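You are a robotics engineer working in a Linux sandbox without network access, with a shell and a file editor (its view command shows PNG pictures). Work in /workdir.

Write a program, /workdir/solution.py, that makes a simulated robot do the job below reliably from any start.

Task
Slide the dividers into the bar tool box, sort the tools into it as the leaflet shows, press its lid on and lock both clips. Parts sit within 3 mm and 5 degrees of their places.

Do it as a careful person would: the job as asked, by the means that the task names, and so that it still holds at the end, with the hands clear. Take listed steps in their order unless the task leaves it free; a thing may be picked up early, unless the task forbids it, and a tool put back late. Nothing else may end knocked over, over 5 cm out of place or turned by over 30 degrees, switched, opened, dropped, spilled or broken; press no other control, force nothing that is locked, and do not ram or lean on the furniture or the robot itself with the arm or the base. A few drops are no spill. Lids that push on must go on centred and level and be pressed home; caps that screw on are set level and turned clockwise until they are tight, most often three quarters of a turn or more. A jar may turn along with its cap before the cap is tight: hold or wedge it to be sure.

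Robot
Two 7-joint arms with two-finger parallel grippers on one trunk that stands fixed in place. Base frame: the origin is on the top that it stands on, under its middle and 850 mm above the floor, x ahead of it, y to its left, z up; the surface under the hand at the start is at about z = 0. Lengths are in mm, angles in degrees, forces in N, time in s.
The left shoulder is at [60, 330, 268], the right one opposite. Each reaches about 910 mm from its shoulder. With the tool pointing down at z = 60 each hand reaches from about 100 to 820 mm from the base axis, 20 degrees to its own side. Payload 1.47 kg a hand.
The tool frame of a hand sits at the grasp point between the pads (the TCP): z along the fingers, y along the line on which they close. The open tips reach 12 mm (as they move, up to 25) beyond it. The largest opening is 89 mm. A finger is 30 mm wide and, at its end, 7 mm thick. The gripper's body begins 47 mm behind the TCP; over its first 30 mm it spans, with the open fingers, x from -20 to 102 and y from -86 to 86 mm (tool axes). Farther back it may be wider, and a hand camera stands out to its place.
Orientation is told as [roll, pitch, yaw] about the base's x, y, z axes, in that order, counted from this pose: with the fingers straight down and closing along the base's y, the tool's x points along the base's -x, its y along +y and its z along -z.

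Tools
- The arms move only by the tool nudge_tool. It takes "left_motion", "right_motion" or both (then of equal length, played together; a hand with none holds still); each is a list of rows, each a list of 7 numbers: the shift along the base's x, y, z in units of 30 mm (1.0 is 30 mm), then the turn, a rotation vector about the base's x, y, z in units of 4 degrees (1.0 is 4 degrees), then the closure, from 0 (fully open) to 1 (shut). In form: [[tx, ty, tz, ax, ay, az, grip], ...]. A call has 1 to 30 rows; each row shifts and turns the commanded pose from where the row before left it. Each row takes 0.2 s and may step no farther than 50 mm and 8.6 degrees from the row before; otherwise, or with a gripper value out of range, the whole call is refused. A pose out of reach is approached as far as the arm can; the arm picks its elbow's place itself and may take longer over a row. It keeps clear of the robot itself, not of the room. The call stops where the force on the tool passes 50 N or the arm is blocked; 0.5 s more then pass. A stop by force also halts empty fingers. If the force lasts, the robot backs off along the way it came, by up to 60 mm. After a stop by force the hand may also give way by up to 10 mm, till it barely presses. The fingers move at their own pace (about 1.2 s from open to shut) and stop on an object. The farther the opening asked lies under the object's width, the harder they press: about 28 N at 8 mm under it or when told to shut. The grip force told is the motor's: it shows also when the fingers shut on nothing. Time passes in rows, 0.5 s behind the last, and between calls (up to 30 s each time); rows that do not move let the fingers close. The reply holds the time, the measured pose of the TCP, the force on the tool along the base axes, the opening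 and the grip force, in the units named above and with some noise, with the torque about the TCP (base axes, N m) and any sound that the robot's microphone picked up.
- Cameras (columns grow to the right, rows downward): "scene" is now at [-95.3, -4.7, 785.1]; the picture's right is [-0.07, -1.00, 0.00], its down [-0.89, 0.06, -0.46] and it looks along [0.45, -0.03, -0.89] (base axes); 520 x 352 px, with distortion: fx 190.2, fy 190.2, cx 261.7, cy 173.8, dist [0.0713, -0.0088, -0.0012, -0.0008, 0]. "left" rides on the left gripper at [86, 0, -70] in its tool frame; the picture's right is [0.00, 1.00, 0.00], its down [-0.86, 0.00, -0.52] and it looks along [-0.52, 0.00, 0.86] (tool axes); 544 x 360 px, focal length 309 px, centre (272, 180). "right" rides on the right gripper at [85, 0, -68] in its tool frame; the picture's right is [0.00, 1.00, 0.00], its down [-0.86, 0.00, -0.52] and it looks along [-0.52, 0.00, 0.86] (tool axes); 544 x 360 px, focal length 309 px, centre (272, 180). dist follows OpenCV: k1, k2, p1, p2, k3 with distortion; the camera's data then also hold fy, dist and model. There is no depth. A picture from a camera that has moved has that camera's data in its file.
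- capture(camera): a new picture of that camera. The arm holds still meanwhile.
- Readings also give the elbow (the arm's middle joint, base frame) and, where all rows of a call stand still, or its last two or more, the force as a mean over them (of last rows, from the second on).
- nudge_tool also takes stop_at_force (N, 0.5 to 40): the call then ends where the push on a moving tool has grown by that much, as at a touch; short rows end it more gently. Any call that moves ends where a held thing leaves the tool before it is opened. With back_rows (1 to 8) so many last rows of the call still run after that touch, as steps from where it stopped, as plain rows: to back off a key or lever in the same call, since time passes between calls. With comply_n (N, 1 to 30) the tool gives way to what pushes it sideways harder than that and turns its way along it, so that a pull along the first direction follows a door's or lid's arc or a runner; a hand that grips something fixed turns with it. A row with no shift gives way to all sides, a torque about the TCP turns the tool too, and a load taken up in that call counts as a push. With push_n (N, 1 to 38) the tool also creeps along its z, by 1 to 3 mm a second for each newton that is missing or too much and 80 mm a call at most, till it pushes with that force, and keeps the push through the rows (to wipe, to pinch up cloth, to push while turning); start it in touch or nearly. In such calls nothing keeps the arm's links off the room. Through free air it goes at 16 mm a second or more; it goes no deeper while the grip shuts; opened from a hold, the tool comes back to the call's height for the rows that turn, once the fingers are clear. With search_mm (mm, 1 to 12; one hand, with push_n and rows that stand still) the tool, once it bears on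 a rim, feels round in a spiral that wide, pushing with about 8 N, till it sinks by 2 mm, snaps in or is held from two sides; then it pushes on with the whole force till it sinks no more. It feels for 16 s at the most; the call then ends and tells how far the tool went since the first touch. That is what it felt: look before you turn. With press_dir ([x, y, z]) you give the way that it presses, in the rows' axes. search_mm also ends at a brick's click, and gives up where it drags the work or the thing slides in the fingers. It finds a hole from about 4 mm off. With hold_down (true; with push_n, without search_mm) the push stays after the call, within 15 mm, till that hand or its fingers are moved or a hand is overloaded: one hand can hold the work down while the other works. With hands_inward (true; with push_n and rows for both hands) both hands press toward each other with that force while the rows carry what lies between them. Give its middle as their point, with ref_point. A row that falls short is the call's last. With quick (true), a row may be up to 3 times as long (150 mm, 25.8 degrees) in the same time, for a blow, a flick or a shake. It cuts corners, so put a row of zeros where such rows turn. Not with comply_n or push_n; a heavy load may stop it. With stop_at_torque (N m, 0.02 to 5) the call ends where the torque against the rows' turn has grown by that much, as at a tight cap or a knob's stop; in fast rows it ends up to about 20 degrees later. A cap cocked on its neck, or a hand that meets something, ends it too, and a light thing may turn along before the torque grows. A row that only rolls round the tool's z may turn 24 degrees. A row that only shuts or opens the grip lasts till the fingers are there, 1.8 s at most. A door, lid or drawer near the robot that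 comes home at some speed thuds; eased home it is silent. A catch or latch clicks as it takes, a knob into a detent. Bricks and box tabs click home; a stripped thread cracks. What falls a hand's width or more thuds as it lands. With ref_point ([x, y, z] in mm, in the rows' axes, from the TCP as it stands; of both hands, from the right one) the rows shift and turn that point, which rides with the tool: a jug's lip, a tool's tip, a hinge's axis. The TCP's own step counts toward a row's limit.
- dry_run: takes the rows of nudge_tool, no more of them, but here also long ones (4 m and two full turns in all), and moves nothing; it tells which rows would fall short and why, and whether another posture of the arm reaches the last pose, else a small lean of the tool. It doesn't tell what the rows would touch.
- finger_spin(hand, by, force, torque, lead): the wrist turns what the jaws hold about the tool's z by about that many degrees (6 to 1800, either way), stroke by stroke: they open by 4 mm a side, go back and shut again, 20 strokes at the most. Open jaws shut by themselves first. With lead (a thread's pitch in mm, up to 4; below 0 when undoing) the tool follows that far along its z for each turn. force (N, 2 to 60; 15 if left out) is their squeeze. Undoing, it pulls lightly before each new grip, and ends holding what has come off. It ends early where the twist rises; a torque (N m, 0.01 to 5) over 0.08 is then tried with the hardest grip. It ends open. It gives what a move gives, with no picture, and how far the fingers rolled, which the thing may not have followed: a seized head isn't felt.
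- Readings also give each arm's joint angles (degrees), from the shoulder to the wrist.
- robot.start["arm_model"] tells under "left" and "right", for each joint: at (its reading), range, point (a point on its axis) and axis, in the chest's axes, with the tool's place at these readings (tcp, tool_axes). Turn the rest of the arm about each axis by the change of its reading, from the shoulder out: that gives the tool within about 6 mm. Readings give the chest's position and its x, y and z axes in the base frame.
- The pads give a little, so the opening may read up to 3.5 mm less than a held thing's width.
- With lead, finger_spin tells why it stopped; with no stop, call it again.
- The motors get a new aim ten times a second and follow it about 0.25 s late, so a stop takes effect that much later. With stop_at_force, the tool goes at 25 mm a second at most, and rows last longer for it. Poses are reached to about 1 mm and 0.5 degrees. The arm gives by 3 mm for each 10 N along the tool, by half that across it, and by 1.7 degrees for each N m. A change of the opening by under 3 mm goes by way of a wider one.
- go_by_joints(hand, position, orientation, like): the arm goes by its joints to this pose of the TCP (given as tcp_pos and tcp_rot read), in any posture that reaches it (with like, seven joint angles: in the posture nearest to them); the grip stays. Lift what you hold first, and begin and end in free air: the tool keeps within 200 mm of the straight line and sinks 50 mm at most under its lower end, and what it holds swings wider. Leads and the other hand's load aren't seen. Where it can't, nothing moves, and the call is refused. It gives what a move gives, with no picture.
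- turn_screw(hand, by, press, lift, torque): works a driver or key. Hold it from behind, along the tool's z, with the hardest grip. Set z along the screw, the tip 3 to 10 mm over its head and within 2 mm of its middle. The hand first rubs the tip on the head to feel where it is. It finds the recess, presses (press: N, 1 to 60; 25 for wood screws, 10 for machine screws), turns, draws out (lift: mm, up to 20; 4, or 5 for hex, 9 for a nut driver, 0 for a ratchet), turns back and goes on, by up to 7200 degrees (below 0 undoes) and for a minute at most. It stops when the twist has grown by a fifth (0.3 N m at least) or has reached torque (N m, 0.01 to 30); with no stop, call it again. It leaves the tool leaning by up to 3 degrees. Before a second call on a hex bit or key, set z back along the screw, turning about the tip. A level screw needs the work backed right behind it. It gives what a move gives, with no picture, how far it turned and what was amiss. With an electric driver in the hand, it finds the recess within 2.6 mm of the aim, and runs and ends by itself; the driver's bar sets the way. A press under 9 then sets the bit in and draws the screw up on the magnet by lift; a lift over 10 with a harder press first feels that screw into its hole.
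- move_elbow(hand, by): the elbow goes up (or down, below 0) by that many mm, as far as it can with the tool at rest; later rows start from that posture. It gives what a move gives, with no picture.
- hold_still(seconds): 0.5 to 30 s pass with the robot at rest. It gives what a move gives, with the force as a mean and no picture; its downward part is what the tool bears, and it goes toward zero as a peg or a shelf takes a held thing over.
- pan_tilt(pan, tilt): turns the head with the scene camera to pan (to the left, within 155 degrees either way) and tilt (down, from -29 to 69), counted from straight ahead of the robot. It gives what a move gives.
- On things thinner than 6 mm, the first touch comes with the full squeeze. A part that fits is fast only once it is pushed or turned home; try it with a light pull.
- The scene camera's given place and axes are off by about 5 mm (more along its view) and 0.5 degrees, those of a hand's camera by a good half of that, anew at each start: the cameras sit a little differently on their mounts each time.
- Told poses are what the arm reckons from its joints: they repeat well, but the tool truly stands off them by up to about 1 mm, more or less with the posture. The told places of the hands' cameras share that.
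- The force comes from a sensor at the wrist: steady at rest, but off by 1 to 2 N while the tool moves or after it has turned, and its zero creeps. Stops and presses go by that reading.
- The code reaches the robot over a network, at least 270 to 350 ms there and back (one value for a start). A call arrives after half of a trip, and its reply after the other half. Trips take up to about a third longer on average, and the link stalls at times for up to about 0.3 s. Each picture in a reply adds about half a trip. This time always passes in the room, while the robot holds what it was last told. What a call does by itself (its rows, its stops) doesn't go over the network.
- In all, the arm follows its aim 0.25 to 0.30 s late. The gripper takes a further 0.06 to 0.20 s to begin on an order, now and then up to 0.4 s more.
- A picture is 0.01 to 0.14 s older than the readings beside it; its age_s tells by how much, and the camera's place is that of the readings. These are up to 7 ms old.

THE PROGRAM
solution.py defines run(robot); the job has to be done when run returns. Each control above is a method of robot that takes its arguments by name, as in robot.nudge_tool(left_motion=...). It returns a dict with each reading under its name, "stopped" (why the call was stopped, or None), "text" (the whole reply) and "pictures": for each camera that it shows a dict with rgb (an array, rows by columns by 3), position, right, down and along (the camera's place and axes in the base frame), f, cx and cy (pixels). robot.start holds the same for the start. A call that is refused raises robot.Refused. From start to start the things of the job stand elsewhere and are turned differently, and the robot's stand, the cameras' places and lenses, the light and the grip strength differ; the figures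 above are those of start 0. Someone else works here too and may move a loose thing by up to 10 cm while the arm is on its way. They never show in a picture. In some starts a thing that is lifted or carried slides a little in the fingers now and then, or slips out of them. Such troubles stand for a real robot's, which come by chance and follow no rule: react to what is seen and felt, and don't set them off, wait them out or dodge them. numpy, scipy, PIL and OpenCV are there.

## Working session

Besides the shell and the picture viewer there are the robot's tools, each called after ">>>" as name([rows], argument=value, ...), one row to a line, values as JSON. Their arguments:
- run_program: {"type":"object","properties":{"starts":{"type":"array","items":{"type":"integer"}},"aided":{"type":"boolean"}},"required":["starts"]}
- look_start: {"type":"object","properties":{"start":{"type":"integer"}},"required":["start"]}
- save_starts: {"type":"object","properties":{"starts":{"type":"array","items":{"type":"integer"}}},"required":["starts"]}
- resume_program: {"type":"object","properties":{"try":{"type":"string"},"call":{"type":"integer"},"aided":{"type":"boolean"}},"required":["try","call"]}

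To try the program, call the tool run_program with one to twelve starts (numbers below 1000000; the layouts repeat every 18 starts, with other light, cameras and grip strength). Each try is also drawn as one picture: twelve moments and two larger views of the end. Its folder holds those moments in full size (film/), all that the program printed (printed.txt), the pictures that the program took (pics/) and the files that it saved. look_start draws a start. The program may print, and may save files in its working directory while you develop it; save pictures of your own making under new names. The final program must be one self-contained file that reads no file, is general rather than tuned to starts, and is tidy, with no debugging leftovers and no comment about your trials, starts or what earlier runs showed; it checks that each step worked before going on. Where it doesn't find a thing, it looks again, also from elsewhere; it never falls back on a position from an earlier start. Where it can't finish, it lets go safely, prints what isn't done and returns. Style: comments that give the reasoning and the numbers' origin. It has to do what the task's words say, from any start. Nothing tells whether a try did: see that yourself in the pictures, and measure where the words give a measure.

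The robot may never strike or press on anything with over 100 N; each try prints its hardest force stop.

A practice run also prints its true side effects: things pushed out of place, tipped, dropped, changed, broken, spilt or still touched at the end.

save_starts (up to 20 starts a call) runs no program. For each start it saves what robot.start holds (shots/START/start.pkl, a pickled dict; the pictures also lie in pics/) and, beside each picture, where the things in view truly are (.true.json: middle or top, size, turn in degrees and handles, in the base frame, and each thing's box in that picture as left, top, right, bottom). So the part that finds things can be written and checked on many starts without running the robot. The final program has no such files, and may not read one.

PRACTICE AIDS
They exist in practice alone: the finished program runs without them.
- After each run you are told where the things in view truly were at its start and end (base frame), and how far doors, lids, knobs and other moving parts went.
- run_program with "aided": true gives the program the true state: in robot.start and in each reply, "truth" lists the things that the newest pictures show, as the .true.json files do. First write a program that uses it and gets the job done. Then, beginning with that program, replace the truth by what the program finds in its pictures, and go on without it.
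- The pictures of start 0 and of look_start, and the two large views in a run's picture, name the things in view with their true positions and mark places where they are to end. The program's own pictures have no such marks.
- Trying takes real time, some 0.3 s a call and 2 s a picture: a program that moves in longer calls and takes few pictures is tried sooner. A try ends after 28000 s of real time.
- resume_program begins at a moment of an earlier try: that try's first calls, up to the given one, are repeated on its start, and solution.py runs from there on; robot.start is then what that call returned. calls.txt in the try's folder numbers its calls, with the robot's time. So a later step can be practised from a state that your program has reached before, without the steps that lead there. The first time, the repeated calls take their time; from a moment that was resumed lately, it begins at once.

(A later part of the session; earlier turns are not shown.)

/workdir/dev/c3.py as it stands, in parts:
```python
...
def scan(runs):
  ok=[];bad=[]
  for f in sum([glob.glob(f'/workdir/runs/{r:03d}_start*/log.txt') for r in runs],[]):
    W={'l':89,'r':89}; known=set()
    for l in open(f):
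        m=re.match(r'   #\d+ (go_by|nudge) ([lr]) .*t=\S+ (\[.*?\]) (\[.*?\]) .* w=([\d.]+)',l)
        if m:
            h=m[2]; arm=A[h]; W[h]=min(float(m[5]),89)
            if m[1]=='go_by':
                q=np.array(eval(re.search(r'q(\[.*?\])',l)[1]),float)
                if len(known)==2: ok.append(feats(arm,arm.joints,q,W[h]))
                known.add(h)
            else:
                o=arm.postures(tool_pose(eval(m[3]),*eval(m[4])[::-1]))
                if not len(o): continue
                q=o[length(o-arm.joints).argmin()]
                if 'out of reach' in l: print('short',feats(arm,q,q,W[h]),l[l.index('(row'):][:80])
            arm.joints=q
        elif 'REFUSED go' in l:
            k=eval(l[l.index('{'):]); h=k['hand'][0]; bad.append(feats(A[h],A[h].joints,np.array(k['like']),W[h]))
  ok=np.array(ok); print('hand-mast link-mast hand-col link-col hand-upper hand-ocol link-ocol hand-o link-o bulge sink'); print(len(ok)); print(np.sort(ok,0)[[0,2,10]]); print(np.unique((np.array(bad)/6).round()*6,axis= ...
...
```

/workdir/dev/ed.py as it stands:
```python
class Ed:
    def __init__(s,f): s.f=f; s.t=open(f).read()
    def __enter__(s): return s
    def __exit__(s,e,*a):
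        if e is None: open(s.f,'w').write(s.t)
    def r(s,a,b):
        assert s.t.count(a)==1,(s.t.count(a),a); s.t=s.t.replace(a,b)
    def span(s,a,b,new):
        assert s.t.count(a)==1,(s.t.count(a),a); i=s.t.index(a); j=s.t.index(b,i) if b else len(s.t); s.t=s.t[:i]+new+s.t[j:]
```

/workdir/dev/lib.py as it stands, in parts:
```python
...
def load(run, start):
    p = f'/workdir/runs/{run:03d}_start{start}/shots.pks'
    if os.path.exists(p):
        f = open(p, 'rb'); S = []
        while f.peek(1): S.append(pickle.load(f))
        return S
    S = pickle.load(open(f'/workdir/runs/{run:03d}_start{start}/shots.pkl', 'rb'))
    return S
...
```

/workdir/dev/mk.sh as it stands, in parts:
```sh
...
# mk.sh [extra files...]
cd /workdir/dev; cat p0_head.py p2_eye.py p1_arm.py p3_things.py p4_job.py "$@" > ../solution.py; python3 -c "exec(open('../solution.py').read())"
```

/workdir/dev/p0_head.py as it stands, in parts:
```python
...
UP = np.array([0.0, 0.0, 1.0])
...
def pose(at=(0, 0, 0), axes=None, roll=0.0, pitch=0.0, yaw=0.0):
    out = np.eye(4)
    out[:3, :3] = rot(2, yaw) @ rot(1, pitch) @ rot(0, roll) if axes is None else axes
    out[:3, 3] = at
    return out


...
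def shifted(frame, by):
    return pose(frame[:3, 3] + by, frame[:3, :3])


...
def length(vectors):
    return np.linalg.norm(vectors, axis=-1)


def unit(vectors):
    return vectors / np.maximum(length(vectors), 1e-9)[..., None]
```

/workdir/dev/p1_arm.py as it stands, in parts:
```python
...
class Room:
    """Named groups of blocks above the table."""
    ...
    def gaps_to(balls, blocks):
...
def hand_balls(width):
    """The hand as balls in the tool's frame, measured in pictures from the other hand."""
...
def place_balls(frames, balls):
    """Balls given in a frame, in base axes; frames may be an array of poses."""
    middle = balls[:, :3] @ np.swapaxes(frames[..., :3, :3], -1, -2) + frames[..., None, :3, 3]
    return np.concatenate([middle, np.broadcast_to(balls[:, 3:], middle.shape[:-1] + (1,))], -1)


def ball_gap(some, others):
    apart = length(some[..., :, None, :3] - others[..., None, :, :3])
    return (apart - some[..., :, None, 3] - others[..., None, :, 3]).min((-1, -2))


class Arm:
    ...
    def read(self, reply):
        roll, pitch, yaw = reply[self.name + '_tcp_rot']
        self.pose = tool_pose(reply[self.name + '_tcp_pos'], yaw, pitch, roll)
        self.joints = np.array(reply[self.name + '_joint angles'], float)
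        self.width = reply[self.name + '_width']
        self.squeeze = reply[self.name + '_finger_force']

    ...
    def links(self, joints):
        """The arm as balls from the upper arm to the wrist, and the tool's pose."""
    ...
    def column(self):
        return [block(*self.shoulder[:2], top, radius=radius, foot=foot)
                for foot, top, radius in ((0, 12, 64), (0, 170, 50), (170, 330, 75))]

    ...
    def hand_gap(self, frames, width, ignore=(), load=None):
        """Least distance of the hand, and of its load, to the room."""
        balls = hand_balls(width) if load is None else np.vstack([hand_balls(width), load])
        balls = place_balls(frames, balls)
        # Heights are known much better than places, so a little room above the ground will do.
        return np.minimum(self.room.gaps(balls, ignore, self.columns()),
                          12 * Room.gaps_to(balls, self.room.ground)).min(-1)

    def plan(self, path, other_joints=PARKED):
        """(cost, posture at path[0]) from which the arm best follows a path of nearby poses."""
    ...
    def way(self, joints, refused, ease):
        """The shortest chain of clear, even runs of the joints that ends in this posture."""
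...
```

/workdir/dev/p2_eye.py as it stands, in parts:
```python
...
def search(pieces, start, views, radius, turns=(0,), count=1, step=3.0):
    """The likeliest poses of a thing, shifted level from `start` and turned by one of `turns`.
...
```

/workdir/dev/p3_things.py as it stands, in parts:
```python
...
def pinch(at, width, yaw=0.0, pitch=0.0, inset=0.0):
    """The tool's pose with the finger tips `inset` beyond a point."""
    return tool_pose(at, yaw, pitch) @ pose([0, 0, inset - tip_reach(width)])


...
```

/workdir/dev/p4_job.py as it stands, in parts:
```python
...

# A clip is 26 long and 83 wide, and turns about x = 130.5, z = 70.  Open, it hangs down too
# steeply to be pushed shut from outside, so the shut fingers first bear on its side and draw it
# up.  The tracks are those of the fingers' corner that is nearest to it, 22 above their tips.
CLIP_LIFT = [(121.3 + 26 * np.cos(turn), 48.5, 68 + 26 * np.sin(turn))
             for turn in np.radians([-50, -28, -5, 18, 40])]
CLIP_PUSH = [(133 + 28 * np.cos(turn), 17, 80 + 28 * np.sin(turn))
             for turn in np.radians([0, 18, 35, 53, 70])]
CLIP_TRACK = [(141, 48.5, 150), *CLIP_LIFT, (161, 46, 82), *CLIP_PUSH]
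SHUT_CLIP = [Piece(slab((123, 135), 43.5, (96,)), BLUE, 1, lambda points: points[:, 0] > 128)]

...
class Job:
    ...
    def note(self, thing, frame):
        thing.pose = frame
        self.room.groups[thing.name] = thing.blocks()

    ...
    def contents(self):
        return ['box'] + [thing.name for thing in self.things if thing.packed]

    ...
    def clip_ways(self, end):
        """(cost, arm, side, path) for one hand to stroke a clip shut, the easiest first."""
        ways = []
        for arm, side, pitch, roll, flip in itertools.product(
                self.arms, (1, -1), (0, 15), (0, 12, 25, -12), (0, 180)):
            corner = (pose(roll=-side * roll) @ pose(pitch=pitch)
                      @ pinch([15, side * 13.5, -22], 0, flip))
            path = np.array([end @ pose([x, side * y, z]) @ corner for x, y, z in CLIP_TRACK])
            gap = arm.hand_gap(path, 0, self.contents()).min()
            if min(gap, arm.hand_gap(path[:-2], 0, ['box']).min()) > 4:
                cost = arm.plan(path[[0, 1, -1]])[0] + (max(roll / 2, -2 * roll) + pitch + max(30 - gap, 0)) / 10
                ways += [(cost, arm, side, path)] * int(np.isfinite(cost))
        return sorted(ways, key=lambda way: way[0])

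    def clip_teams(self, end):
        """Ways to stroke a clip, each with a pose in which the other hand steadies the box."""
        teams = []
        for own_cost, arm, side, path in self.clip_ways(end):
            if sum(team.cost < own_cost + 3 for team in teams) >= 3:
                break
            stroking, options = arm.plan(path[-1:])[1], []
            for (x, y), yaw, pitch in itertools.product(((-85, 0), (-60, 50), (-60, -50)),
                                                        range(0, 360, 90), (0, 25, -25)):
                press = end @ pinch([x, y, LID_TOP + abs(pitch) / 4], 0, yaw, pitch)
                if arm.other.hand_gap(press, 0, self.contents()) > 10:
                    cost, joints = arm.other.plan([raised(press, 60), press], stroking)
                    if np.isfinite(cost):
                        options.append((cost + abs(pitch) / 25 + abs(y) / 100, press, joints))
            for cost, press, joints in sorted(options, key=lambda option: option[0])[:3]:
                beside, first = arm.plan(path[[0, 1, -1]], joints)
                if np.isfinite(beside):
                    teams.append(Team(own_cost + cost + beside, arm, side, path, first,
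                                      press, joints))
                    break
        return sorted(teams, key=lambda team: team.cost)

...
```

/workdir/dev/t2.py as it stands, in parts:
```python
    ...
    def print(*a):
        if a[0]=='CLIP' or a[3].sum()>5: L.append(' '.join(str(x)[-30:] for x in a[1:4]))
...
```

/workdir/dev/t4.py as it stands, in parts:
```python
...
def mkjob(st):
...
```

```bash
cd /workdir/dev; python3 sum.py 32 | cut -c1-900
```

```text
== 1 {stok}{lon#45[1,0,0]}{lef#71[-1,-1,0]}{rig#92[0,1,0]}{sho#113[0,0,0]}
   charger#134|NOTE box moved 0.52 0.46 0.30|NOTE box moved 0.87 0.87 0.87 0.87 x2|I 0.89 0.89 0.89 0.89 [ 1.9 2.4 0 ] 2.4 t([3,2,0],0,0)|I 0.90 0.90 0.90 0.90 [ 0.  0.6 0 ] 1.3 t([0,1,0],0,0)

   sticker roll#178|REF x8|I 0.88 0.88 0.88 0.88 [-9.4 -0.8 0 ] 0.0 t([-8,-1,0],0,0)|!NoWay the left arm fell short|I 0.88 0.88 0.88 0.88 [-1.1 -0.8 0 ] 0.0 t([0,-1,0],0,0)

   cup 1#222|NOTE box moved 0.59 0.52 0.24|NOTE box moved 0.88 0.88 0.88 0.88|NOTE box moved 0.87 0.87 0.87 0.87|L12.5|I 0.94 0.94 0.94 0.94 [ 4.4 -0.4 0 ] 0.0 t([4,-1,0],0,0)|I 0.91 0.91 0.91 0.91 [ 0.6 1.3 0 ] 0.0 t([1,1,0],0,0)
{cup#263[0,1,0]}{cup#282[0,0,0]}
   whisk#302|L11.7|I 0.88 0.88 0.88 0.88 [-1.1 2.7 0 ] 0.0 t([-1,3,0],90,0)|I 0.88 0.88 0.88 0.88 [ 2.4 -0.1 0 ] 0.3 t([4,0,0],90,0)|I 0.88 0.88 0.88 0.88 [-0.1 -0.5 0 ] 1.1 t([1,0,0],90,0)
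{whi#347[-2,-1,0]}{bla#374[3,1,0]}{cha#395[0,1,0]}
   sticker roll#397|I 0.96 0.96 0.96 0.96 [-1.1 -1. 0 ] 0.0 t([-1,-1,0],0,0)
{cup#399[-1,0,0]}{whi#401[-1,0,0]}
   lid#403|L8.2|I 0.88 0.88 0.88 0.87 [ 0. 0. -0.] 0.0 t([0,0,0],0,0)

   right clip#425|CLIP right 0.6 -1 [0. 0.]|NOTE right clip 0.30140626207881543 0.3649713216902672

   left clip#448|CLIP right 11.3 1 [ 0. -12.]|NOTE no click|NOTE left clip 0.17878798627205317 3.5856155537607835e-05|CLIP right 11.9 1 [ 0. -12.]|L23.9|NOTE no click|NOTE left clip 0.1591238747531487 1.5191901866860053e-05|CLIP right 20.7 1 [ 15. -12.]|L17.0|NOTE no click|NOTE left clip 0.1385161624137427 3.536116345128797e-05|CLIP right 11.2 1 [ 0. -12.]|NOTE left clip 0.31899910904234874 0.36822710276545423|VERDICT {'whisk': ([-8, 0, 0], 90, -1), 'white straws': ([-3, 1, 0], 0, 0), 'black straws': ([3, 1, 0], 0, -1)} [-0.0, -0.0]|real 1947 cpu 58
== 7 {stok}{lon#45[1,1,0]}{lef#71[0,-1,0]}{rig#93[-1,0,0]}{sho#114[1,0,0]}{cha#140[0,0,0]}{sti#163[-1,1,0]}{cup#197[-1,1,0]}
   cup 2#216|NOTE box moved 0.47 0.45 0.24|NOTE box moved 0.88 0.88 0.88 0.88|NOTE box moved 0.89 0.89 0.89 0.89|I 1.00 1.00 1.00 1.00 [ 0.  1.1 0 ] 0.0 t([0,1,0],0,0)
{cup#247[1,-1,0]}
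   whisk#271|L10.2|I 0.88 0.88 0.88 0.88 [-6. -0.5 0 ] 2.7 t([-6,-1,0],90,3)|I 0.90 0.90 0.90 0.90 [-0.8 0. 0 ] 0.5 t([-1,-1,0],90,0)
{whi#309[2,-1,0]}{bla#334[-3,1,0]}{cha#373[0,0,0]}
   sticker roll#375|I 0.96 0.96 0.96 0.96 [-1.1 1. 0 ] 0.0 t([-1,1,0],0,0)
{cup#377[2,-1,0]}{whi#379[0,0,0]}
   lid#381|L8.4|I 0.79 0.78 0.78 0.78 [ 0. 0. -0.] 0.0 t([0,0,0],0,0)

   right clip#403|CLIP left 8.5 -1 [ 0. 12.]|NOTE right clip 0.3283293812421084 0.37040614368994973

   left clip#428|CLIP right 0.9 -1 [0. 0.]|NOTE left clip 0.2834057638725434 0.34777939380845024|VERDICT {'black straws': ([-4, 1, 0], 0, 0)} [-0.0, -0.0]|real 1482 cpu 50
== 14 
   stock|REF x12|!NoWay the right arm finds no clear way to [ 203. -165.
{lon#60[0,0,0]}{lef#86[0,0,0]}{rig#107[-1,1,0]}
   short#128|REF x12|!NoWay the left arm finds no clear way to [208. 238. 17|I 0.93 0.93 0.93 0.93 [0  0.9 0 ] 0.7 t([0,0,0],0,0)

   charger#165|RELAY x2|I 0.92 0.92 0.92 0.92 [ 1.  1.6 0 ] 0.6 t([0,1,0],0,0)
{sti#209[1,-2,0]}{cup#244[1,1,0]}{cup#267[1,1,0]}
   cup 3#286|NOTE box moved 0.57 0.52 0.28|NOTE box moved 0.92 0.92 0.92 0.92 x2|I 1.00 0.99 0.99 0.99 [-1.2 1.9 0 ] 0.0 t([-1,1,0],0,0)|I 1.00 1.00 1.00 1.00 [-0.3 0.6 0 ] 0.0 t([0,0,0],0,0)

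   whisk#328|REF x2|L10.5|I 0.92 0.92 0.92 0.92 [-0.7 -0.8 0 ] 0.3 t([-1,-1,0],90,0)

   white straws#356|REF x12|!NoWay the right arm finds no clear way to [ 207. -162.|I 0.90 0.90 0.90 0.90 [ 1.3 -0.9 0 ] 0.8 t([0,-2,0],0,0)
{bla#393[1,1,0]}{cha#418[-1,1,0]}
   sticker roll#420|I 0.99 0.99 0.99 0.99 [-0.1 -1.6 0 ] 0.0 t([0,-1,0],0,0)
{cup#422[-1,1,0]}{whi#424[-1,-1,0]}
   lid#426|L8.0|I 0.89 0.89 0.89 0.89 [ 0. 0. -0.] 0.0 t([0,0,0],0,0)

   right clip#454|CLIP right 21.4 1 [ 0 -12.]|REF x12|!NoWay the right arm finds no clear way to [ 54. -191. |NOTE right clip 7.40458809913852e-05 0.9552326941485941|CLIP right 23.8 1 [ 0 -12.]|REF x12|!NoWay the right arm finds no clear way to [ 56. -195. |NOTE right clip 5.059591781256867e-05 0.9569229038316535|CLIP right 25.4 1 [ 15. -12.]|REF x12|!NoWay the right arm finds no clear way to [ 57. -197. |NOTE right clip 4.144157151804816e-05 0.9549145516338254|CLIP right 25.7 1 [ 15. -12.]|REF x12|!NoWay the right arm finds no clear way to [ 58. -198. |NOTE right clip 2.159021809056299e-05 0.9468700996607016

   left clip#546|CLIP left 1.3 1 [0. 0.]|NOTE left clip 0.27789384655554206 0.5377329187420208|VERDICT {'black straws': ([3, 1, 0], 0, 0)} [-0.0, 150.0]|real 1936 cpu 70
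== 16 
   stock|REF x12|!NoWay the left arm finds no clear way to [ 144. -121. 
{lon#57[-1,0,0]}{lef#84[0,0,0]}{rig#106[-1,0,0]}
   short#127|NOTE box moved 0.47 0.45 0.27|NOTE box moved 0.85 0.85 0.85 0.85|NOTE box moved 0.86 0.86 0.86 0.86|I 0.88 0.88 0.88 0.88 [ 0. -0.6 0 ] 0.3 t([-1,0,0],0,0)

   charger#162|NOTE box moved 0.54 0.46 0.35|NOTE box moved 0.88 0.88 0.88 0.88 x2|I 0.89 0.89 0.89 0.89 [-1.1 1.2 0 ] 2.2 t([0,1,0],0,0)
{sti#196[2,0,0]}{cup#231[2,1,0]}{cup#254[1,0,0]}{cup#279[1,1,0]}
   whisk#304|L9.9|I 0.88 0.88 0.88 0.88 [ 5.2 0.2 0 ] 1.4 t([5,1,0],90,-1)|I 0.88 0.88 0.88 0.88 [-0.9 -0.1 0 ] 0.3 t([-1,0,0],90,0)
{whi#337[-2,-1,0]}{bla#362[-2,1,0]}
   charger#383|I 0.86 0.86 0.86 0.86 [-1.1 3.1 0 ] 2.3 t([0,2,0],0,-1)|I 0.85 0.85 0.85 0.85 [-0.1 -1.3 0 ] 1.9 t([0,0,0],0,0)

   sticker roll#396|I 0.94 0.94 0.94 0.94 [ 0.8 -0.1 0 ] 0.0 t([1,0,0],0,0)
{cup#398[1,1,0]}{whi#400[-1,0,0]}
   lid#402|L8.0|I 0.84 0.84 0.84 0.84 [ 0. 0. -0.] 0.0 t([0,0,0],0,0)

   right clip#424|CLIP right 0.8 -1 [0. 0.]|NOTE right clip 0.21865277147734835 0.3343789433574143

   left clip#447|CLIP right 11.3 1 [ 0. -12.]|NOTE left clip 0.31879965405255695 0.4101143237210826|VERDICT {'white straws': ([-3, 0, 0], 0, 0)} [-0.0, -0.0]|real 1457 cpu 50
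```

```bash
cd /workdir/runs; grep -h REFUSED 032_start*/log.txt | sed -E 's/([0-9]+\.[0-9])[0-9]+/\1/g; s/\.[0-9]+(e-[0-9]+)?//g' | cut -c1-330 | uniq -c | head -50
```

```text
      1    REFUSED go_by_joints it found no way there; nothing moved {'hand': 'left', 'position': [274, -153, 199], 'orientation': [0, 5, -95], 'like': [2, 63, 96, 100, -62, 90, -170]}
      1    REFUSED go_by_joints it found no way there; nothing moved {'hand': 'left', 'position': [164, -153, 169], 'orientation': [0, 0, -95], 'like': [7, 68, 99, 111, -66, 90, -154]}
      1    REFUSED go_by_joints it found no way there; nothing moved {'hand': 'left', 'position': [198, -49, 295], 'orientation': [23, -5, -18], 'like': [-1, 29, 98, 103, -36, 105, -96]}
      1    REFUSED go_by_joints it found no way there; nothing moved {'hand': 'left', 'position': [164, -153, 169], 'orientation': [0, 0, -95], 'like': [7, 68, 99, 111, -66, 90, -154]}
      1    REFUSED go_by_joints it found no way there; nothing moved {'hand': 'left', 'position': [226, -42, 322], 'orientation': [27, -5, -17], 'like': [2, 23, 91, 96, -35, 110, -102]}
      1    REFUSED go_by_joints it found no way there; nothing moved {'hand': 'left', 'position': [164, -153, 169], 'orientation': [0, 0, -95], 'like': [7, 68, 99, 111, -66, 90, -154]}
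      1    REFUSED go_by_joints it found no way there; nothing moved {'hand': 'left', 'position': [264, -37, 378], 'orientation': [25, -7, -13], 'like': [2, 25, 91, 85, -38, 117, -104]}
      1    REFUSED go_by_joints it found no way there; nothing moved {'hand': 'left', 'position': [322, -3, 383], 'orientation': [22, -9, -7], 'like': [-14, 22, 97, 89, -38, 112, -107]}
     12    REFUSED go_by_joints it found no way there; nothing moved {'hand': 'right', 'position': [203, -164, 214], 'orientation': [0, 31, -86], 'like': [-27, -85, 26, 168, 55, 107, -110]}
     12    REFUSED go_by_joints it found no way there; nothing moved {'hand': 'left', 'position': [208, 238, 178], 'orientation': [-5, 20, 0], 'like': [-32, -62, 44, 156, 33, 99, 164]}
      1    REFUSED go_by_joints it found no way there; nothing moved {'hand': 'left', 'position': [-4, 182, 267], 'orientation': [0, 31, -150], 'like': [57, -69, 48, 143, 14, 107, 108]}
      1    REFUSED go_by_joints it found no way there; nothing moved {'hand': 'left', 'position': [131, -135, 181], 'orientation': [-1, 2, -86], 'like': [5, 41, 90, 115, -42, 74, -154]}
     12    REFUSED go_by_joints it found no way there; nothing moved {'hand': 'right', 'position': [206, -161, 214], 'orientation': [0, 31, -87], 'like': [-35, -88, 29, 167, 58, 114, -114]}
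      1    REFUSED go_by_joints it found no way there; nothing moved {'hand': 'right', 'position': [54, -190, 315], 'orientation': [12, -1, -177], 'like': [7, -84, 30, 139, 22, 124, 20]}
      3    REFUSED go_by_joints it found no way there; nothing moved {'hand': 'right', 'position': [54, -190, 155], 'orientation': [11, 0, -177], 'like': [17, -107, 51, 163, 44, 122, 22]}
      3    REFUSED go_by_joints it found no way there; nothing moved {'hand': 'right', 'position': [54, -190, 315], 'orientation': [12, -1, -177], 'like': [7, -84, 30, 139, 22, 124, 20]}
      1    REFUSED go_by_joints it found no way there; nothing moved {'hand': 'right', 'position': [54, -190, 155], 'orientation': [11, 0, -177], 'like': [17, -107, 51, 163, 44, 122, 22]}
      1    REFUSED go_by_joints it found no way there; nothing moved {'hand': 'right', 'position': [54, -190, 315], 'orientation': [12, -1, -177], 'like': [7, -84, 30, 139, 22, 124, 20]}
      1    REFUSED go_by_joints it found no way there; nothing moved {'hand': 'right', 'position': [54, -190, 155], 'orientation': [11, 0, -177], 'like': [17, -107, 51, 163, 44, 122, 22]}
      2    REFUSED go_by_joints it found no way there; nothing moved {'hand': 'right', 'position': [54, -190, 315], 'orientation': [12, -1, -177], 'like': [7, -84, 30, 139, 22, 124, 20]}
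      5    REFUSED go_by_joints it found no way there; nothing moved {'hand': 'right', 'position': [56, -195, 155], 'orientation': [-11, -1, 2], 'like': [13, -111, 51, 163, 44, 125, -162]}
      1    REFUSED go_by_joints it found no way there; nothing moved {'hand': 'right', 'position': [19, -186, 302], 'orientation': [-15, 1, 5], 'like': [12, -85, 34, 138, 25, 127, -156]}
      6    REFUSED go_by_joints it found no way there; nothing moved {'hand': 'right', 'position': [56, -195, 155], 'orientation': [-11, -1, 2], 'like': [13, -111, 51, 163, 44, 125, -162]}
     12    REFUSED go_by_joints it found no way there; nothing moved {'hand': 'right', 'position': [57, -196, 151], 'orientation': [-12, -14, 5], 'like': [39, -107, 57, 166, 41, 112, -140]}
      3    REFUSED go_by_joints it found no way there; nothing moved {'hand': 'right', 'position': [57, -197, 151], 'orientation': [-12, -14, 5], 'like': [36, -112, 58, 165, 42, 116, -144]}
      1    REFUSED go_by_joints it found no way there; nothing moved {'hand': 'right', 'position': [11, -196, 301], 'orientation': [-17, -13, 10], 'like': [31, -87, 38, 140, 20, 120, -142]}
      4    REFUSED go_by_joints it found no way there; nothing moved {'hand': 'right', 'position': [57, -197, 151], 'orientation': [-12, -14, 5], 'like': [36, -112, 58, 165, 42, 116, -144]}
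      1    REFUSED go_by_joints it found no way there; nothing moved {'hand': 'right', 'position': [-2, -196, 303], 'orientation': [-19, -12, 12], 'like': [31, -86, 40, 137, 20, 122, -142]}
      3    REFUSED go_by_joints it found no way there; nothing moved {'hand': 'right', 'position': [57, -197, 151], 'orientation': [-12, -14, 5], 'like': [36, -112, 58, 165, 42, 116, -144]}
     12    REFUSED go_by_joints it found no way there; nothing moved {'hand': 'left', 'position': [144, -120, 285], 'orientation': [-0, 31, -84], 'like': [39, 40, 66, 72, -27, 119, -162]}
```

```bash
cd /workdir/dev; cat lg; ./lg 32 1 448 500 230 | sed -E 's/([0-9]+\.[0-9]{2})[0-9]+/\1/g'
```

```text
#!/bin/bash
# lg RUN START FROM TO [width]
awk -v a=$3 -v b=$4 '/^   #/{n=substr($1,2)+0} n>=a && n<=b' /workdir/runs/$(printf %03d $1)_start$2/log.txt | grep -v ' captu ' | sed -E "s/ t=[0-9.]+//; s/'stop_at_force': /f/; s/stopped in row [0-9]+ \([a-z]+ hand\)://; s/nudge //; s/,'press_dir': \[[^]]*\]//; s/ T\[[^]]*\]//; s/^ +//; s/ +/ /g; s/\.0\b//g" | cut -c1-${5:-170}
SPOT box True 0.83 0.17 [ 234. -103. 0.] err [ -0.3 -1.1 -43. ] -0.1
NOTE right clip 0.30 0.36
STEP left clip call 448 cpu 50
CLIP right 11.3 1 [ 0. -12.]
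#449 r d=[0,0,0] [230.4,-533.5,408.7] [-0.2,0.2,130] F[-0.2,-0.2,-0.3] w=0/22.7
#450 l d=[0,0,0] [238.8,-61.5,215.6] [0,31,85] F[0.2,-1.2,0.1] w=0/23.3
#451 go_by l [318,-110.5,174.4] [0.1,-0.1,174.7] F[-0.2,-0.4,-0.2] w=0/22.7 q[51,11,9,113,-2,56,56]
#452 l d=[0.3,-0.1,-49.7] [318.8,-110.4,125] [-0.2,-0.1,175] F[-0.1,-0.5,-0.3] w=0/22.9
#453 l {'push_n': 16,'hold_down': True} d=[0,0,0] [319.4,-111.8,115.8] [0.1,0.1,174.9] F[-2.1,3.1,13.6] w=0/22.2
#454 go_by r [72.3,-150,315.2] [11.9,0.2,174.8] F[-0.3,0.2,-0.2] w=0/22.8 q[4,-78,36,136,27,120,31]
#455 go_by r [72.8,-150,155.4] [12.4,-0.1,174.8] F[0,0.7,0.3] w=0/22.6 q[14,-90,56,159,47,108,34]
#456 r {f4} d=[3,-0.3,-101.9] [74.6,-150,52.2] [11.5,0.2,174.8] F[0.2,-0.3,0.1] w=0/23.1
#457 r {'push_n': 4} d=[0,0,0] [75.9,-145,52.3] [11.4,0.2,174.9] F[-2.1,-3.3,1.4] w=0/22.3
#458 r {'push_n': 4} d=[-3.2,0.3,36.6] [72.7,-131.7,88] [11.7,0,174.7] F[-2,-2.8,-0.8] w=0/22.9
#459 r {f8} d=[-17,14.8,-2.6] [56.6,-115.2,86.7] [11.7,0.1,175.2] F[-0.1,-0.2,-0.1] w=0/22.8
#460 r {'push_n': 5} d=[0,0,0] [63.8,-115.9,86.2] [11.8,-0.2,175.1] F[-5.1,-0.8,0.2] w=0/21.9
#461 r {'push_n': 5} d=[18.4,-1.6,26.3] [75.8,-116.1,114.2] [11.8,0,175.1] F[-3,-2,4.4] w=0/22.4
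#462 r {'push_n': 11} d=[0,0,0] [82,-116.4,117.1] [11.8,0.2,175.2] F[-3.9,-3.5,10.5] w=0/22.3
#463 r d=[-8,0.7,0] [74.6,-116.4,113.5] [11.7,0.1,175.2] F[-0.5,0.8,1.4] w=0/22.4
#464 r d=[-1.2,-34.4,38.3] [73.2,-151.1,151] [12.1,0,174.8] F[0.5,0,0.2] w=0/22.4
#465 go_by r [73.4,-150.8,401.9] [11.6,-0.1,174.9] F[0.6,-0.3,0.3] w=0/22.4 q[49,-48,18,122,9,115,68]
#466 go_by r [229.8,-533.7,409.1] [0.1,-0.1,129.9] F[0.3,-0.4,0.1] w=0/22.6 q[-49,-38,-1,120,0,98,1]
#467 l d=[0,0,10] [318.6,-110.4,116] [-0.1,0,175] F[0.4,0,0.5] w=0/22.8
#468 l d=[0,0,60] [318.6,-110.2,175.4] [-0.1,0,175] F[-0.4,-0.2,-0.5] w=0/22.7
NOTE no click
#469 l d=[0,0,0] [318.6,-110.4,175.9] [-0.1,-0.1,175] F[-0.2,-0.2,-0.4] w=88.8/0
#470 go_by l [236.7,-65.2,216] [0.2,31.3,85.1] F[-0.1,-1.1,0.4] w=88.8/0.1 q[60,-20,2,149,37,30,-62]
SPOT box True 0.81 [ 236. -104. 0.] err [ -0.6 -1.3 -43. ] 0.2
NOTE left clip 0.17 3.58e-05
CLIP right 11.9 1 [ 0. -12.]
#472 r d=[0,0,0] [230.3,-533.2,409] [0.2,-0.1,129.9] F[0.8,-0.5,0.2] w=0/23
#473 l d=[0,0,0] [236.7,-65.2,215.7] [0.3,31.2,85.2] F[0.5,-1.3,0.1] w=0/22.7
#474 go_by l [321.4,-113.3,174.5] [0.1,-0.1,84] F[-0.2,-0.3,0] w=0/22.4 q[55,12,5,112,-1,57,-36]
#475 l d=[-0.5,0.4,-49.8] [320.6,-112.7,124.3] [0.1,-0.1,84.4] F[0,-0.5,0.1] w=0/22.9
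#476 l {'push_n': 16,'hold_down': True} d=[0,0,0] [321.2,-114,115.6] [-0.1,0.1,84.4] F[-3.4,4.7,16.1] w=0/22.4
#477 go_by r [74.6,-149.1,405.3] [-11.9,-0.2,-5.6] F[2,-1.3,-3] w=0/22.6 q[8,-63,30,119,20,124,-142]
#478 go_by r [74.8,-149.2,155.6] [-12.3,0.1,-5.7] F[1.9,-1.5,-2.8] w=0/22.2 q[21,-79,53,161,43,100,-138]
#479 r {f4} d=[3.1,-0.4,-102.1] [76.1,-149.7,77.5] [-11.9,-0.2,-5.8] F[0.2,0.1,0] w=0/21.9 FORCE
#480 r {f4} d=[1.8,0.1,-24] [75.8,-148.7,77.3] [-12,-0.1,-5.8] F[-0.5,-0.1,0.4] w=0/22.9 FORCE
left 23.9
#481 r d=[-8,0.8,0] [68.4,-148.9,77.5] [-12,-0.1,-5.7] F[-0.3,0.1,0.3] w=0/22.5
#482 r d=[7.1,-1.5,78.1] [75.7,-150.4,155.9] [-11.9,-0.1,-5.8] F[-0.4,0,0] w=0/22.1
#483 go_by r [75,-149,404.7] [-11.7,-0.3,-5.9] F[-0.1,0.1,0] w=0/22.8 q[8,-63,30,119,20,124,-142]
#484 go_by r [230,-533.6,408.5] [-0.3,-0.1,130.1] F[-1.7,1.2,3.3] w=0/22.8 q[-50,-38,0,120,0,98,0]
#485 l d=[0,0,10] [320.2,-112.3,115.9] [0,0.1,84.5] F[1,-0.4,1.4] w=0/22.7
#486 l d=[0,0,60] [320.1,-112.9,176.6] [0,0.2,84.5] F[-0.1,-0.1,0.2] w=0/23
NOTE no click
#487 l d=[0,0,0] [320.3,-113,176.3] [0,0.1,84.5] F[0,-0.2,0] w=88.3/0.1
#488 go_by l [239.6,-66.1,215.6] [-0.1,31.1,84.2] F[0.1,-1.1,0.3] w=88.3/0.1 q[58,-20,3,148,38,30,-64]
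SPOT box True 0.83 0.14 [ 238. -106. 0.] err [ -0.8 -0.8 -43. ] -0.2
NOTE left clip 0.15 1.51e-05
CLIP right 20.7 1 [ 15. -12.]
#490 r d=[0,0,0] [230.4,-533.1,408.6] [-0.3,0,130.3] F[-1.7,1,3.3] w=0/22.9
#491 l d=[0,0,0] [239.7,-66.4,215.6] [-0.1,31,84.2] F[0.2,-0.9,0.4] w=0/20.8
#492 go_by l [323.2,-115.4,174.5] [0.2,-0.1,83.8] F[0,-0.2,0.2] w=0/20.6 q[53,12,6,111,-2,57,-36]
#493 l d=[-0.3,0.3,-49.8] [322.7,-115.1,124.9] [-0.4,0,83.8] F[0,-0.3,0.3] w=0/21
#494 l {'push_n': 16,'hold_down': True} d=[0,0,0] [323.5,-116.4,115.6] [-0.6,0.1,83.6] F[-2.6,3.5,15.4] w=0/22.2
#495 go_by r [76.3,-150.2,401.2] [12.3,14.7,176.9] F[-1.9,1.7,3.4] w=0/22.3 q[45,-54,27,123,4,112,67]
#496 go_by r [76.4,-150.7,231.5] [12.6,14.9,176.7] F[-2.1,1.6,3.2] w=0/23.2 q[54,-61,35,154,12,91,74]
#497 go_by r [76.5,-150.4,151.6] [12.6,14.7,177.1] F[-1.9,1.5,3.2] w=0/22.7 q[55,-58,43,164,20,78,76]
#498 r {f4} d=[2.9,-0.4,-102] [77.3,-150.5,67.8] [12.5,14.6,177.1] F[0.2,0.3,-0.1] w=0/22.6 FORCE
#499 r {f4} d=[2.1,-0.3,-18.2] [78.1,-150.2,66.5] [12.4,14.7,177.2] F[-1,-1.3,0.8] w=0/22.7 FORCE
left 17
#500 r d=[-8,0.9,0] [70,-149.7,66.7] [12.4,14.7,176.6] F[-0.4,-0.1,0] w=0/22.8
```

```bash
cd /workdir/dev; cat > a2.py <<'E'
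from t4 import *
import glob,re,ast
job=mkjob(0); AR=dict(l=job.arms[0],r=job.arms[1])
def feat(h,q,w):
    a=AR[h]; b,T=a.links(np.array(q,float)); H=place_balls(T,hand_balls(w))
    return np.array([Room.gaps_to(H,a.column()).min(),Room.gaps_to(b[5:],a.column()).min(),Room.gaps_to(H,a.other.column()).min(),Room.gaps_to(b,a.other.column()).min(),Room.gaps_to(H,job.room.groups['mast']).min(),Room.gaps_to(b,job.room.groups['mast']).min(),ball_gap(H,b[:3])])
ok=[];okn=[];bad=collections.Counter();P=[]
for f in sorted(glob.glob('../runs/0[23]*/log.txt')):
    w=dict(l=89,r=89); last={}
    for l in open(f):
        m=re.match(r'\s+#\d+ (\w+) ([lr]) .*t=\S+ (\[.*?\]) (\[.*?\]) F(\[.*?\]).* w=([\d.]+)',l)
        if m:
            h=m[2]; w[h]=float(m[6]); q=re.search(r' q(\[.*?\])',l)
            if q: last['q'+h]=eval(q[1]); ok.append(feat(h,eval(q[1]),w[h]))
            if 'hold_down' in l and h in last and 'q'+h in last: P.append((h,last['q'+h],np.array(eval(m[3])),np.array(eval(m[3]))-last[h][0],np.array(eval(m[5]))-last[h][1]))
            last[h]=np.array(eval(m[3])),np.array(eval(m[5]))
        elif 'REFUSED go_by' in l and '{' in l:
            d=ast.literal_eval(l[l.index('{'):]); h=d['hand'][0]; bad[(f[8:-8],h,tuple(np.round(d['like']).astype(int).tolist()),w[h])]+=1
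ok=np.array(ok); print(len(ok),'hand-own link-own hand-oth link-oth hand-mast link-mast hand-upper'); print(np.sort(ok,0)[[0,1,2,4,8,16,32]].round())
for k,n in bad.items():
    if n>=3: print(k,n,feat(*k[1:]).round())
for h,q,p,d,F in P:
    r=unit(np.r_[(p-AR[h].shoulder)[:2],0]); t=np.cross(UP,r); print(h,round(length((p-AR[h].shoulder)[:2])),'drift',np.array([d@r,d@t]),'F',np.array([F@r,F@t,F[2]]))
E
python3 a2.py | cut -c1-200
```

```text
3478 hand-own link-own hand-oth link-oth hand-mast link-mast hand-upper
[[ 12.  37.  56.  51. -21. -81.  62.]
 [ 23.  43.  58.  77. -18. -52.  64.]
 [ 27.  49.  59.  78. -13. -25.  76.]
 [ 28.  49.  59.  81.  32.  17.  80.]
 [ 28.  51.  64.  85.  38.  32.  86.]
 [ 29.  53.  71.  97.  46.  38.  95.]
 [ 29.  58.  76. 105.  53.  47. 105.]]
('020_start32', 'l', (59, -70, 50, 146, 17, 105, 110), 88.8) 3 [ 41. 133. 349. 380.  70.  64. 112.]
('020_start32', 'r', (-36, -89, 29, 168, 58, 115, -114), 88.8) 6 [ 55.  43. 382. 351. 181.  51.  85.]
('020_start34', 'l', (-23, -99, 59, 167, 75, 134, -154), 89.0) 6 [ 57.  42. 313. 346.  48.  54.  87.]
('025_start7', 'l', (55, 18, 15, 93, 14, 76, -114), 19.6) 3 [408. 290.  64. 177. 206. 163. 302.]
('025_start9', 'l', (58, -58, 40, 125, 4, 117, 110), 57.2) 8 [ 64. 209. 367. 427.  61.  55. 119.]
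('025_start9', 'l', (36, -102, 58, 159, 42, 117, -80), 78.0) 6 [ 45.  80. 350. 346.  61.  52.  94.]
('025_start9', 'l', (35, -79, 41, 136, 20, 121, -55), 57.2) 6 [ 59. 168. 337. 387.  44.  43.  96.]
('025_start9', 'l', (34, -103, 58, 159, 43, 118, -82), 78.0) 6 [ 47.  80. 348. 343.  58.  50.  92.]
('032_start1', 'l', (8, 68, 99, 111, -67, 90, -154), 16.8) 3 [318. 251.  77. 104. 148. 165. 264.]
('032_start14', 'r', (-28, -85, 26, 169, 55, 108, -110), 88.8) 12 [ 53.  43. 383. 394. 181.  92.  95.]
('032_start14', 'l', (-33, -62, 45, 157, 34, 99, 164), 16.8) 12 [ 31.  86. 459. 370. 235.  50.  83.]
('032_start14', 'r', (-36, -88, 30, 168, 59, 114, -114), 88.8) 12 [ 59.  42. 382. 350. 181.  50.  90.]
('032_start14', 'r', (8, -85, 31, 139, 23, 124, 20), 0.0) 7 [ 40. 158. 378. 401. 107.  80.  95.]
('032_start14', 'r', (17, -108, 52, 164, 45, 122, 22), 0.0) 5 [ 20.  55. 361. 352. 100.  82.  82.]
('032_start14', 'r', (14, -112, 51, 164, 45, 126, -162), 0.0) 11 [ 16.  55. 366. 356. 104.  83.  72.]
('032_start14', 'r', (40, -108, 58, 166, 42, 113, -140), 0.0) 12 [ 15.  49. 373. 366.  90.  78.  93.]
('032_start14', 'r', (36, -113, 58, 166, 43, 117, -144), 0.0) 10 [ 12.  51. 374. 367.  94.  80.  84.]
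('032_start16', 'l', (39, 41, 67, 72, -27, 119, -162), 88.7) 12 [331. 329.  62. 120. 128. 172. 158.]
r 478 drift [-0.1 -0.3] F [-5.4  0.8 19. ]
l 415 drift [ 2.1 -0.1] F [-4.6 -0.1 20.5]
l 420 drift [1.8 0.3] F [-7.2 -0.6 20.3]
l 423 drift [2.3 0.2] F [-6.9  0.6 21.3]
r 483 drift [ 0.1 -0.1] F [-2.8  0.3 20. ]
l 423 drift [2.6 0.2] F [-3.6  0.3 18.1]
l 426 drift [1.8 0.1] F [-6.8 -1.1 19.6]
l 427 drift [2.  0.1] F [-7.4  0.7 22. ]
r 349 drift [ 2.8 -0. ] F [-4.  -1.3 18.6]
r 352 drift [2.4 0.2] F [-7.2 -0.9 21.7]
l 417 drift [1.7 0.7] F [-4.6  0.5 15.5]
l 417 drift [2.5 0.4] F [-4.   0.2 15.3]
l 418 drift [0.9 0.1] F [-6.8 -0.6 17. ]
l 419 drift [1.3 0.3] F [-4.3  0.9 16. ]
l 420 drift [ 1.7 -0.1] F [-5.8 -0.8 15. ]
r 341 drift [2.2 0. ] F [-3.7 -0.4 15.4]
r 342 drift [1.2 0.3] F [-6.5 -0.6 16.7]
r 346 drift [ 2.9 -0.8] F [-3.4 -0.6 16. ]
r 347 drift [ 2.7 -0. ] F [-2.8 -1.2 16.1]
l 415 drift [1.2 0.3] F [-5.8  1.2 16.6]
r 342 drift [ 2.7 -0.5] F [-2.6  1.6 16.2]
l 435 drift [2.4 0.1] F [-5.6 -1.  17.7]
l 512 drift [ 1.5 -0.2] F [-4.1  0.1 13.9]
l 515 drift [ 1.4 -0.1] F [-6.2 -0.3 16. ]
l 518 drift [1.5 0. ] F [-4.6 -0.3 15.1]
l 522 drift [2.3 0.3] F [-4.6 -0.4 14.5]
l 506 drift [ 2. -0.] F [-4.9 -0.1 15.6]
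l 511 drift [ 2.1 -0.4] F [-5.9 -0.1 16.9]
l 514 drift [ 1.5 -0.2] F [-3.9 -0.4 15.9]
l 516 drift [ 1.2 -0.1] F [-6.  -0.1 14.5]
r 217 drift [0.4 0. ] F [-5.8 -0.6 17.1]
l 380 drift [ 1.8 -0.1] F [-5.6  0.  16.6]
l 476 drift [ 1.6 -0.2] F [-4.9 -0.2 16.6]
r 354 drift [1.5 0.4] F [-6.2 -0.4 15.9]
l 420 drift [ 1.8 -0.1] F [-4.9  0.4 16.2]
```

```bash
cd /workdir/dev
python3 - <<'E'
from ed import Ed
with Ed('p4_job.py') as e:
    e.span("# A clip is 26 long", "SHUT_CLIP", '''# A clip is 26 long and 83 wide, and turns about x = 130.5, z = 70.  Open, it hangs down too
# steeply to be pushed shut from outside, so the shut fingers first bear on its side and draw it
# up.  Then their edge pushes it home, beside its thumb tab.  These are the tracks of their tips.
CLIP_LIFT = [(136.3 + 26 * np.cos(turn), 62, 46 + 26 * np.sin(turn))
             for turn in np.radians([-50, -28, -5, 18, 40])]
CLIP_PUSH = [(148 + 28 * np.cos(turn), 31, 57 + 24 * np.sin(turn))
             for turn in np.radians([0, 18, 35, 53, 70])]
''')
    e.span("        for arm, side, pitch, roll, flip", "    def clip_teams", '''        for arm, side, lean, flip in itertools.product(
                self.arms, (1, -1), (0, 12, 25, -12), (0, 180)):
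            beside = np.array([(156, 62, 128), *CLIP_LIFT, (176, 60, 60)]) - (0, lean / 2.4, lean / 7)
            path = np.array([end @ pose([x, side * y, z], roll=-side * lean) @ pinch([0, 0, 0], 0, flip)
                             for x, y, z in [*beside, *CLIP_PUSH]])
            gap = arm.hand_gap(path, 0, self.contents()).min()
            if min(gap, arm.hand_gap(path[:-2], 0, ['box']).min()) > 4:
                cost = arm.plan(path[[0, 1, -1]])[0]
                cost += (max(lean / 2, -2 * lean) + max(30 - gap, 0)) / 10
                ways += [(cost, arm, side, path)] * int(np.isfinite(cost))
        return sorted(ways, key=lambda way: way[0])

''')
E
cat > t6.py <<'E'
from t4 import *
for st,e in ((1,180),(7,0),(14,0),(16,180),(8,0)):
    job=mkjob(st); B=job.box.pose; R=[]
    for dx,dy,yaw in [(0,0,0)]+[(dx,dy,yaw) for dx,dy in ((35,0),(25,25),(25,-25),(0,35)) for yaw in (-22,0,22)]:
        job.note(job.box,shifted(B,[dx,dy,0])@pose(yaw=yaw))
        for th in job.things: job.note(th,job.box.pose@th.place); th.packed=True
        E=job.box.pose@pose(yaw=e); W=job.clip_teams(E)
        R.append(f'({dx},{dy},{yaw}):'+' '.join(f'{t.arm.name[0]}{t.cost:.0f}/{t.side*np.degrees(np.arcsin(-t.path[0][:3,2]@E[:3,1])):.0f}' for t in W[:1]))
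    print(st,B[:2,3],*R)
E
time python3 t6.py
```

```text
1 [243. -99.] (0,0,0):r12/-12 (35,0,-22):l0/-0 (35,0,0):l3/12 (35,0,22):r6/12 (25,25,-22):l2/-0 (25,25,0):r3/-0 (25,25,22):l11/-12 (25,-25,-22):l0/-0 (25,-25,0):r3/12 (25,-25,22):r8/12 (0,35,-22):r5/25 (0,35,0):r15/0 (0,35,22):r15/-12
7 [ 259. -118.] (0,0,0):l7/-0 (35,0,-22):l1/-0 (35,0,0):l1/-0 (35,0,22):r6/25 (25,25,-22):l0/-0 (25,25,0):l3/12 (25,25,22):l4/-0 (25,-25,-22):l2/12 (25,-25,0):r2/12 (25,-25,22):r6/25 (0,35,-22):l3/-0 (0,35,0):r11/-12 (0,35,22):l10/-0
14 [ 203. -126.] (0,0,0):r24/-12 (35,0,-22):r12/-12 (35,0,0):r23/-12 (35,0,22):r11/12 (25,25,-22):r14/0 (25,25,0):r15/-12 (25,25,22):r12/12 (25,-25,-22):r13/-12 (25,-25,0):r10/12 (25,-25,22):r13/12 (0,35,-22):r19/12 (0,35,0):r14/-12 (0,35,22):r16/-0
16 [232. -72.] (0,0,0):r12/-12 (35,0,-22):l3/-0 (35,0,0):r10/-12 (35,0,22):l6/-0 (25,25,-22):r5/-0 (25,25,0):r12/-12 (25,25,22):l15/-12 (25,-25,-22):l4/-0 (25,-25,0):l11/-12 (25,-25,22):r10/12 (0,35,-22):r9/12 (0,35,0):r15/0 (0,35,22):r15/-12
8 [246. -59.] (0,0,0):r6/12 (35,0,-22):l1/12 (35,0,0):l3/-0 (35,0,22):l2/-0 (25,25,-22):l3/25 (25,25,0):r6/-0 (25,25,22):r3/-0 (25,-25,-22):l1/-0 (25,-25,0):l1/-0 (25,-25,22):l2/-0 (0,35,-22):l6/25 (0,35,0):r5/12 (0,35,22):r6/12
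real	0m51.570s
user	0m51.699s
sys	0m0.052s
```

```bash
cd /workdir/dev; cat > a3.py <<'E'
import glob,re,sys,numpy as np
np.set_printoptions(precision=1,suppress=True)
for f in sorted(sum((glob.glob(f'../runs/{int(r):03d}_*/log.txt') for r in sys.argv[1:]),[])):
    L=open(f).read().split('\n'); box=None; rel=None; out=[]; inh=''; step=''; B=[]
    for l in L:
        if l.startswith('STEP'):
            step=l[5:10]; prev=box
        m=re.match(r'SPOT box True.*?\[(.*?)\] err \[(.*?)\]',l)
        if m: box=np.array(m[1].split(),float)-np.array(m[2].split(),float)
        m=re.search(r't=\S+ (\[.*?\]) .*INHAND(\[.*?\]) tilt (\S+)',l)
        if m: rel=np.array(eval(m[1])); inh=m[2]+m[3]
        m=re.match(r'INSPECT (\w+) straws (\S+).*?\[(.*?)\].*true \((\[.*?\])',l)
        if m:
            yaw=np.radians(eval(re.search(r'bar tool box middle \[.*?\], turned (\S+)',open(f.replace('log.txt','result.txt')).read())[1])) if 0 else None
            import pickle; st=int(re.search(r'start(\d+)',f)[1])%18; yaw=np.radians([t for t in pickle.load(open('truth18.pkl','rb'))[st] if t['name']=='bar tool box'][0]['yaw'])
            s=np.sign((rel-box)[:2]@[np.cos(yaw),np.sin(yaw)]); t=eval(m[4]); v=np.array(m[3].split(),float)
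            out.append(f'{m[1][0]} {m[2]} toward-hand {s*t[0]:+.0f} seen {s*v[0]:+.1f} | v {t[1]} seen {v[1]} {inh}')
        if l.startswith('INSPECT lid'): out.append(f'lid box shift {(box-prev)[:2]}')
    if out: print(f[8:-8],' ;; '.join(out))
E
python3 a3.py 23 24 25 32
```

```text
024_start0 w 0.46 toward-hand -0 seen -2.6 | v 0 seen 0.5 [-2,0,-2]27/29 ;; b 0.85 toward-hand +5 seen +8.3 | v 2 seen 2.8 [0,-1,0]20/20
025_start0 w 0.45 toward-hand -0 seen -1.3 | v 0 seen -0.9 [-1,0,-2]27/29 ;; b 0.79 toward-hand -1 seen -0.6 | v -1 seen 1.9 [0,-1,0]20/20 ;; lid box shift [1.1 1.8] ;; lid box shift [2.  2.4] ;; lid box shift [2.2 2.3] ;; lid box shift [2.2 2.3] ;; lid box shift [2.4 3.2] ;; lid box shift [5.7 3. ] ;; lid box shift [9.9 3.8] ;; lid box shift [12.5  3.7] ;; lid box shift [12.4  3.8] ;; lid box shift [14.   3.5] ;; lid box shift [11.3  3.7]
025_start10 w 0.62 toward-hand +1 seen -0.9 | v -3 seen -0.9 [2,1,1]28/28
025_start7 w 0.47 toward-hand -2 seen -2.0 | v -1 seen 0.4 [-1,2,1]33/32 ;; b 0.71 toward-hand +0 seen +1.0 | v 0 seen 1.7 [1,0,0]26/19 ;; lid box shift [0.1 0.8] ;; lid box shift [0.2 0.9] ;; lid box shift [0.8 4.3] ;; lid box shift [0.4 6.3] ;; lid box shift [0.8 9.9] ;; lid box shift [ 0.8 13.1] ;; lid box shift [ 0.9 13.5] ;; lid box shift [ 1.  17.1] ;; lid box shift [ 2.  19.7] ;; lid box shift [ 2.4 20. ] ;; lid box shift [ 2.2 21.6] ;; lid box shift [ 2.5 21.5] ;; lid box shift [ 3.3 24.8]
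025_start9 w 0.62 toward-hand +2 seen +1.5 | v 0 seen -0.3 [1,0,-1]28/28 ;; b 0.87 toward-hand -2 seen -2.3 | v 2 seen 2.2 [2,0,0]19/19 ;; lid box shift [-0.8  1.1] ;; lid box shift [-0.3  0.9] ;; lid box shift [ 1.6 -2.1] ;; lid box shift [ 2.8 -4.5] ;; lid box shift [ 2.7 -4.8] ;; lid box shift [ 3.4 -6.7] ;; lid box shift [ 3.8 -8.3] ;; lid box shift [ 4. -8.] ;; lid box shift [  6.1 -12.4] ;; lid box shift [  5.8 -11.6] ;; lid box shift [  5.9 -11.7] ;; lid box shift [  5.7 -11.8] ;; lid box shift [  7.  -12.5] ;; lid box shift [  8.1 -15.1] ;; lid box shift [  8.9 -15.5] ;; lid box shift [  9.8 -17.6]
032_start1 w 0.88 toward-hand -2 seen -2.8 | v -1 seen -1.5 [-2,-1,-2]27/29 ;; b 0.88 toward-hand -3 seen -3.1 | v 1 seen 1.4 [0,0,0]20/20 ;; lid box shift [-1.7  0.7]
032_start14 w 0.90 toward-hand +0 seen +1.3 | v -2 seen -0.9 [0,0,0]29/29 ;; b 0.92 toward-hand -1 seen -1.9 | v 1 seen 1.9 [-1,1,0]20/20 ;; lid box shift [0.2 2.8]
032_start16 w 0.87 toward-hand -2 seen -2.9 | v -1 seen -1.1 [-2,0,-3]27/29 ;; b 0.85 toward-hand -2 seen -2.0 | v 1 seen 2.2 [-2,0,-1]19/19 ;; lid box shift [ 1.  -0.8]
032_start7 w 0.87 toward-hand -2 seen -2.0 | v -1 seen 0.4 [1,0,-2]28/29 ;; b 0.86 toward-hand -3 seen -4.0 | v 1 seen 1.7 [-1,0,0]19/19 ;; lid box shift [-0.7  0.3]
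```

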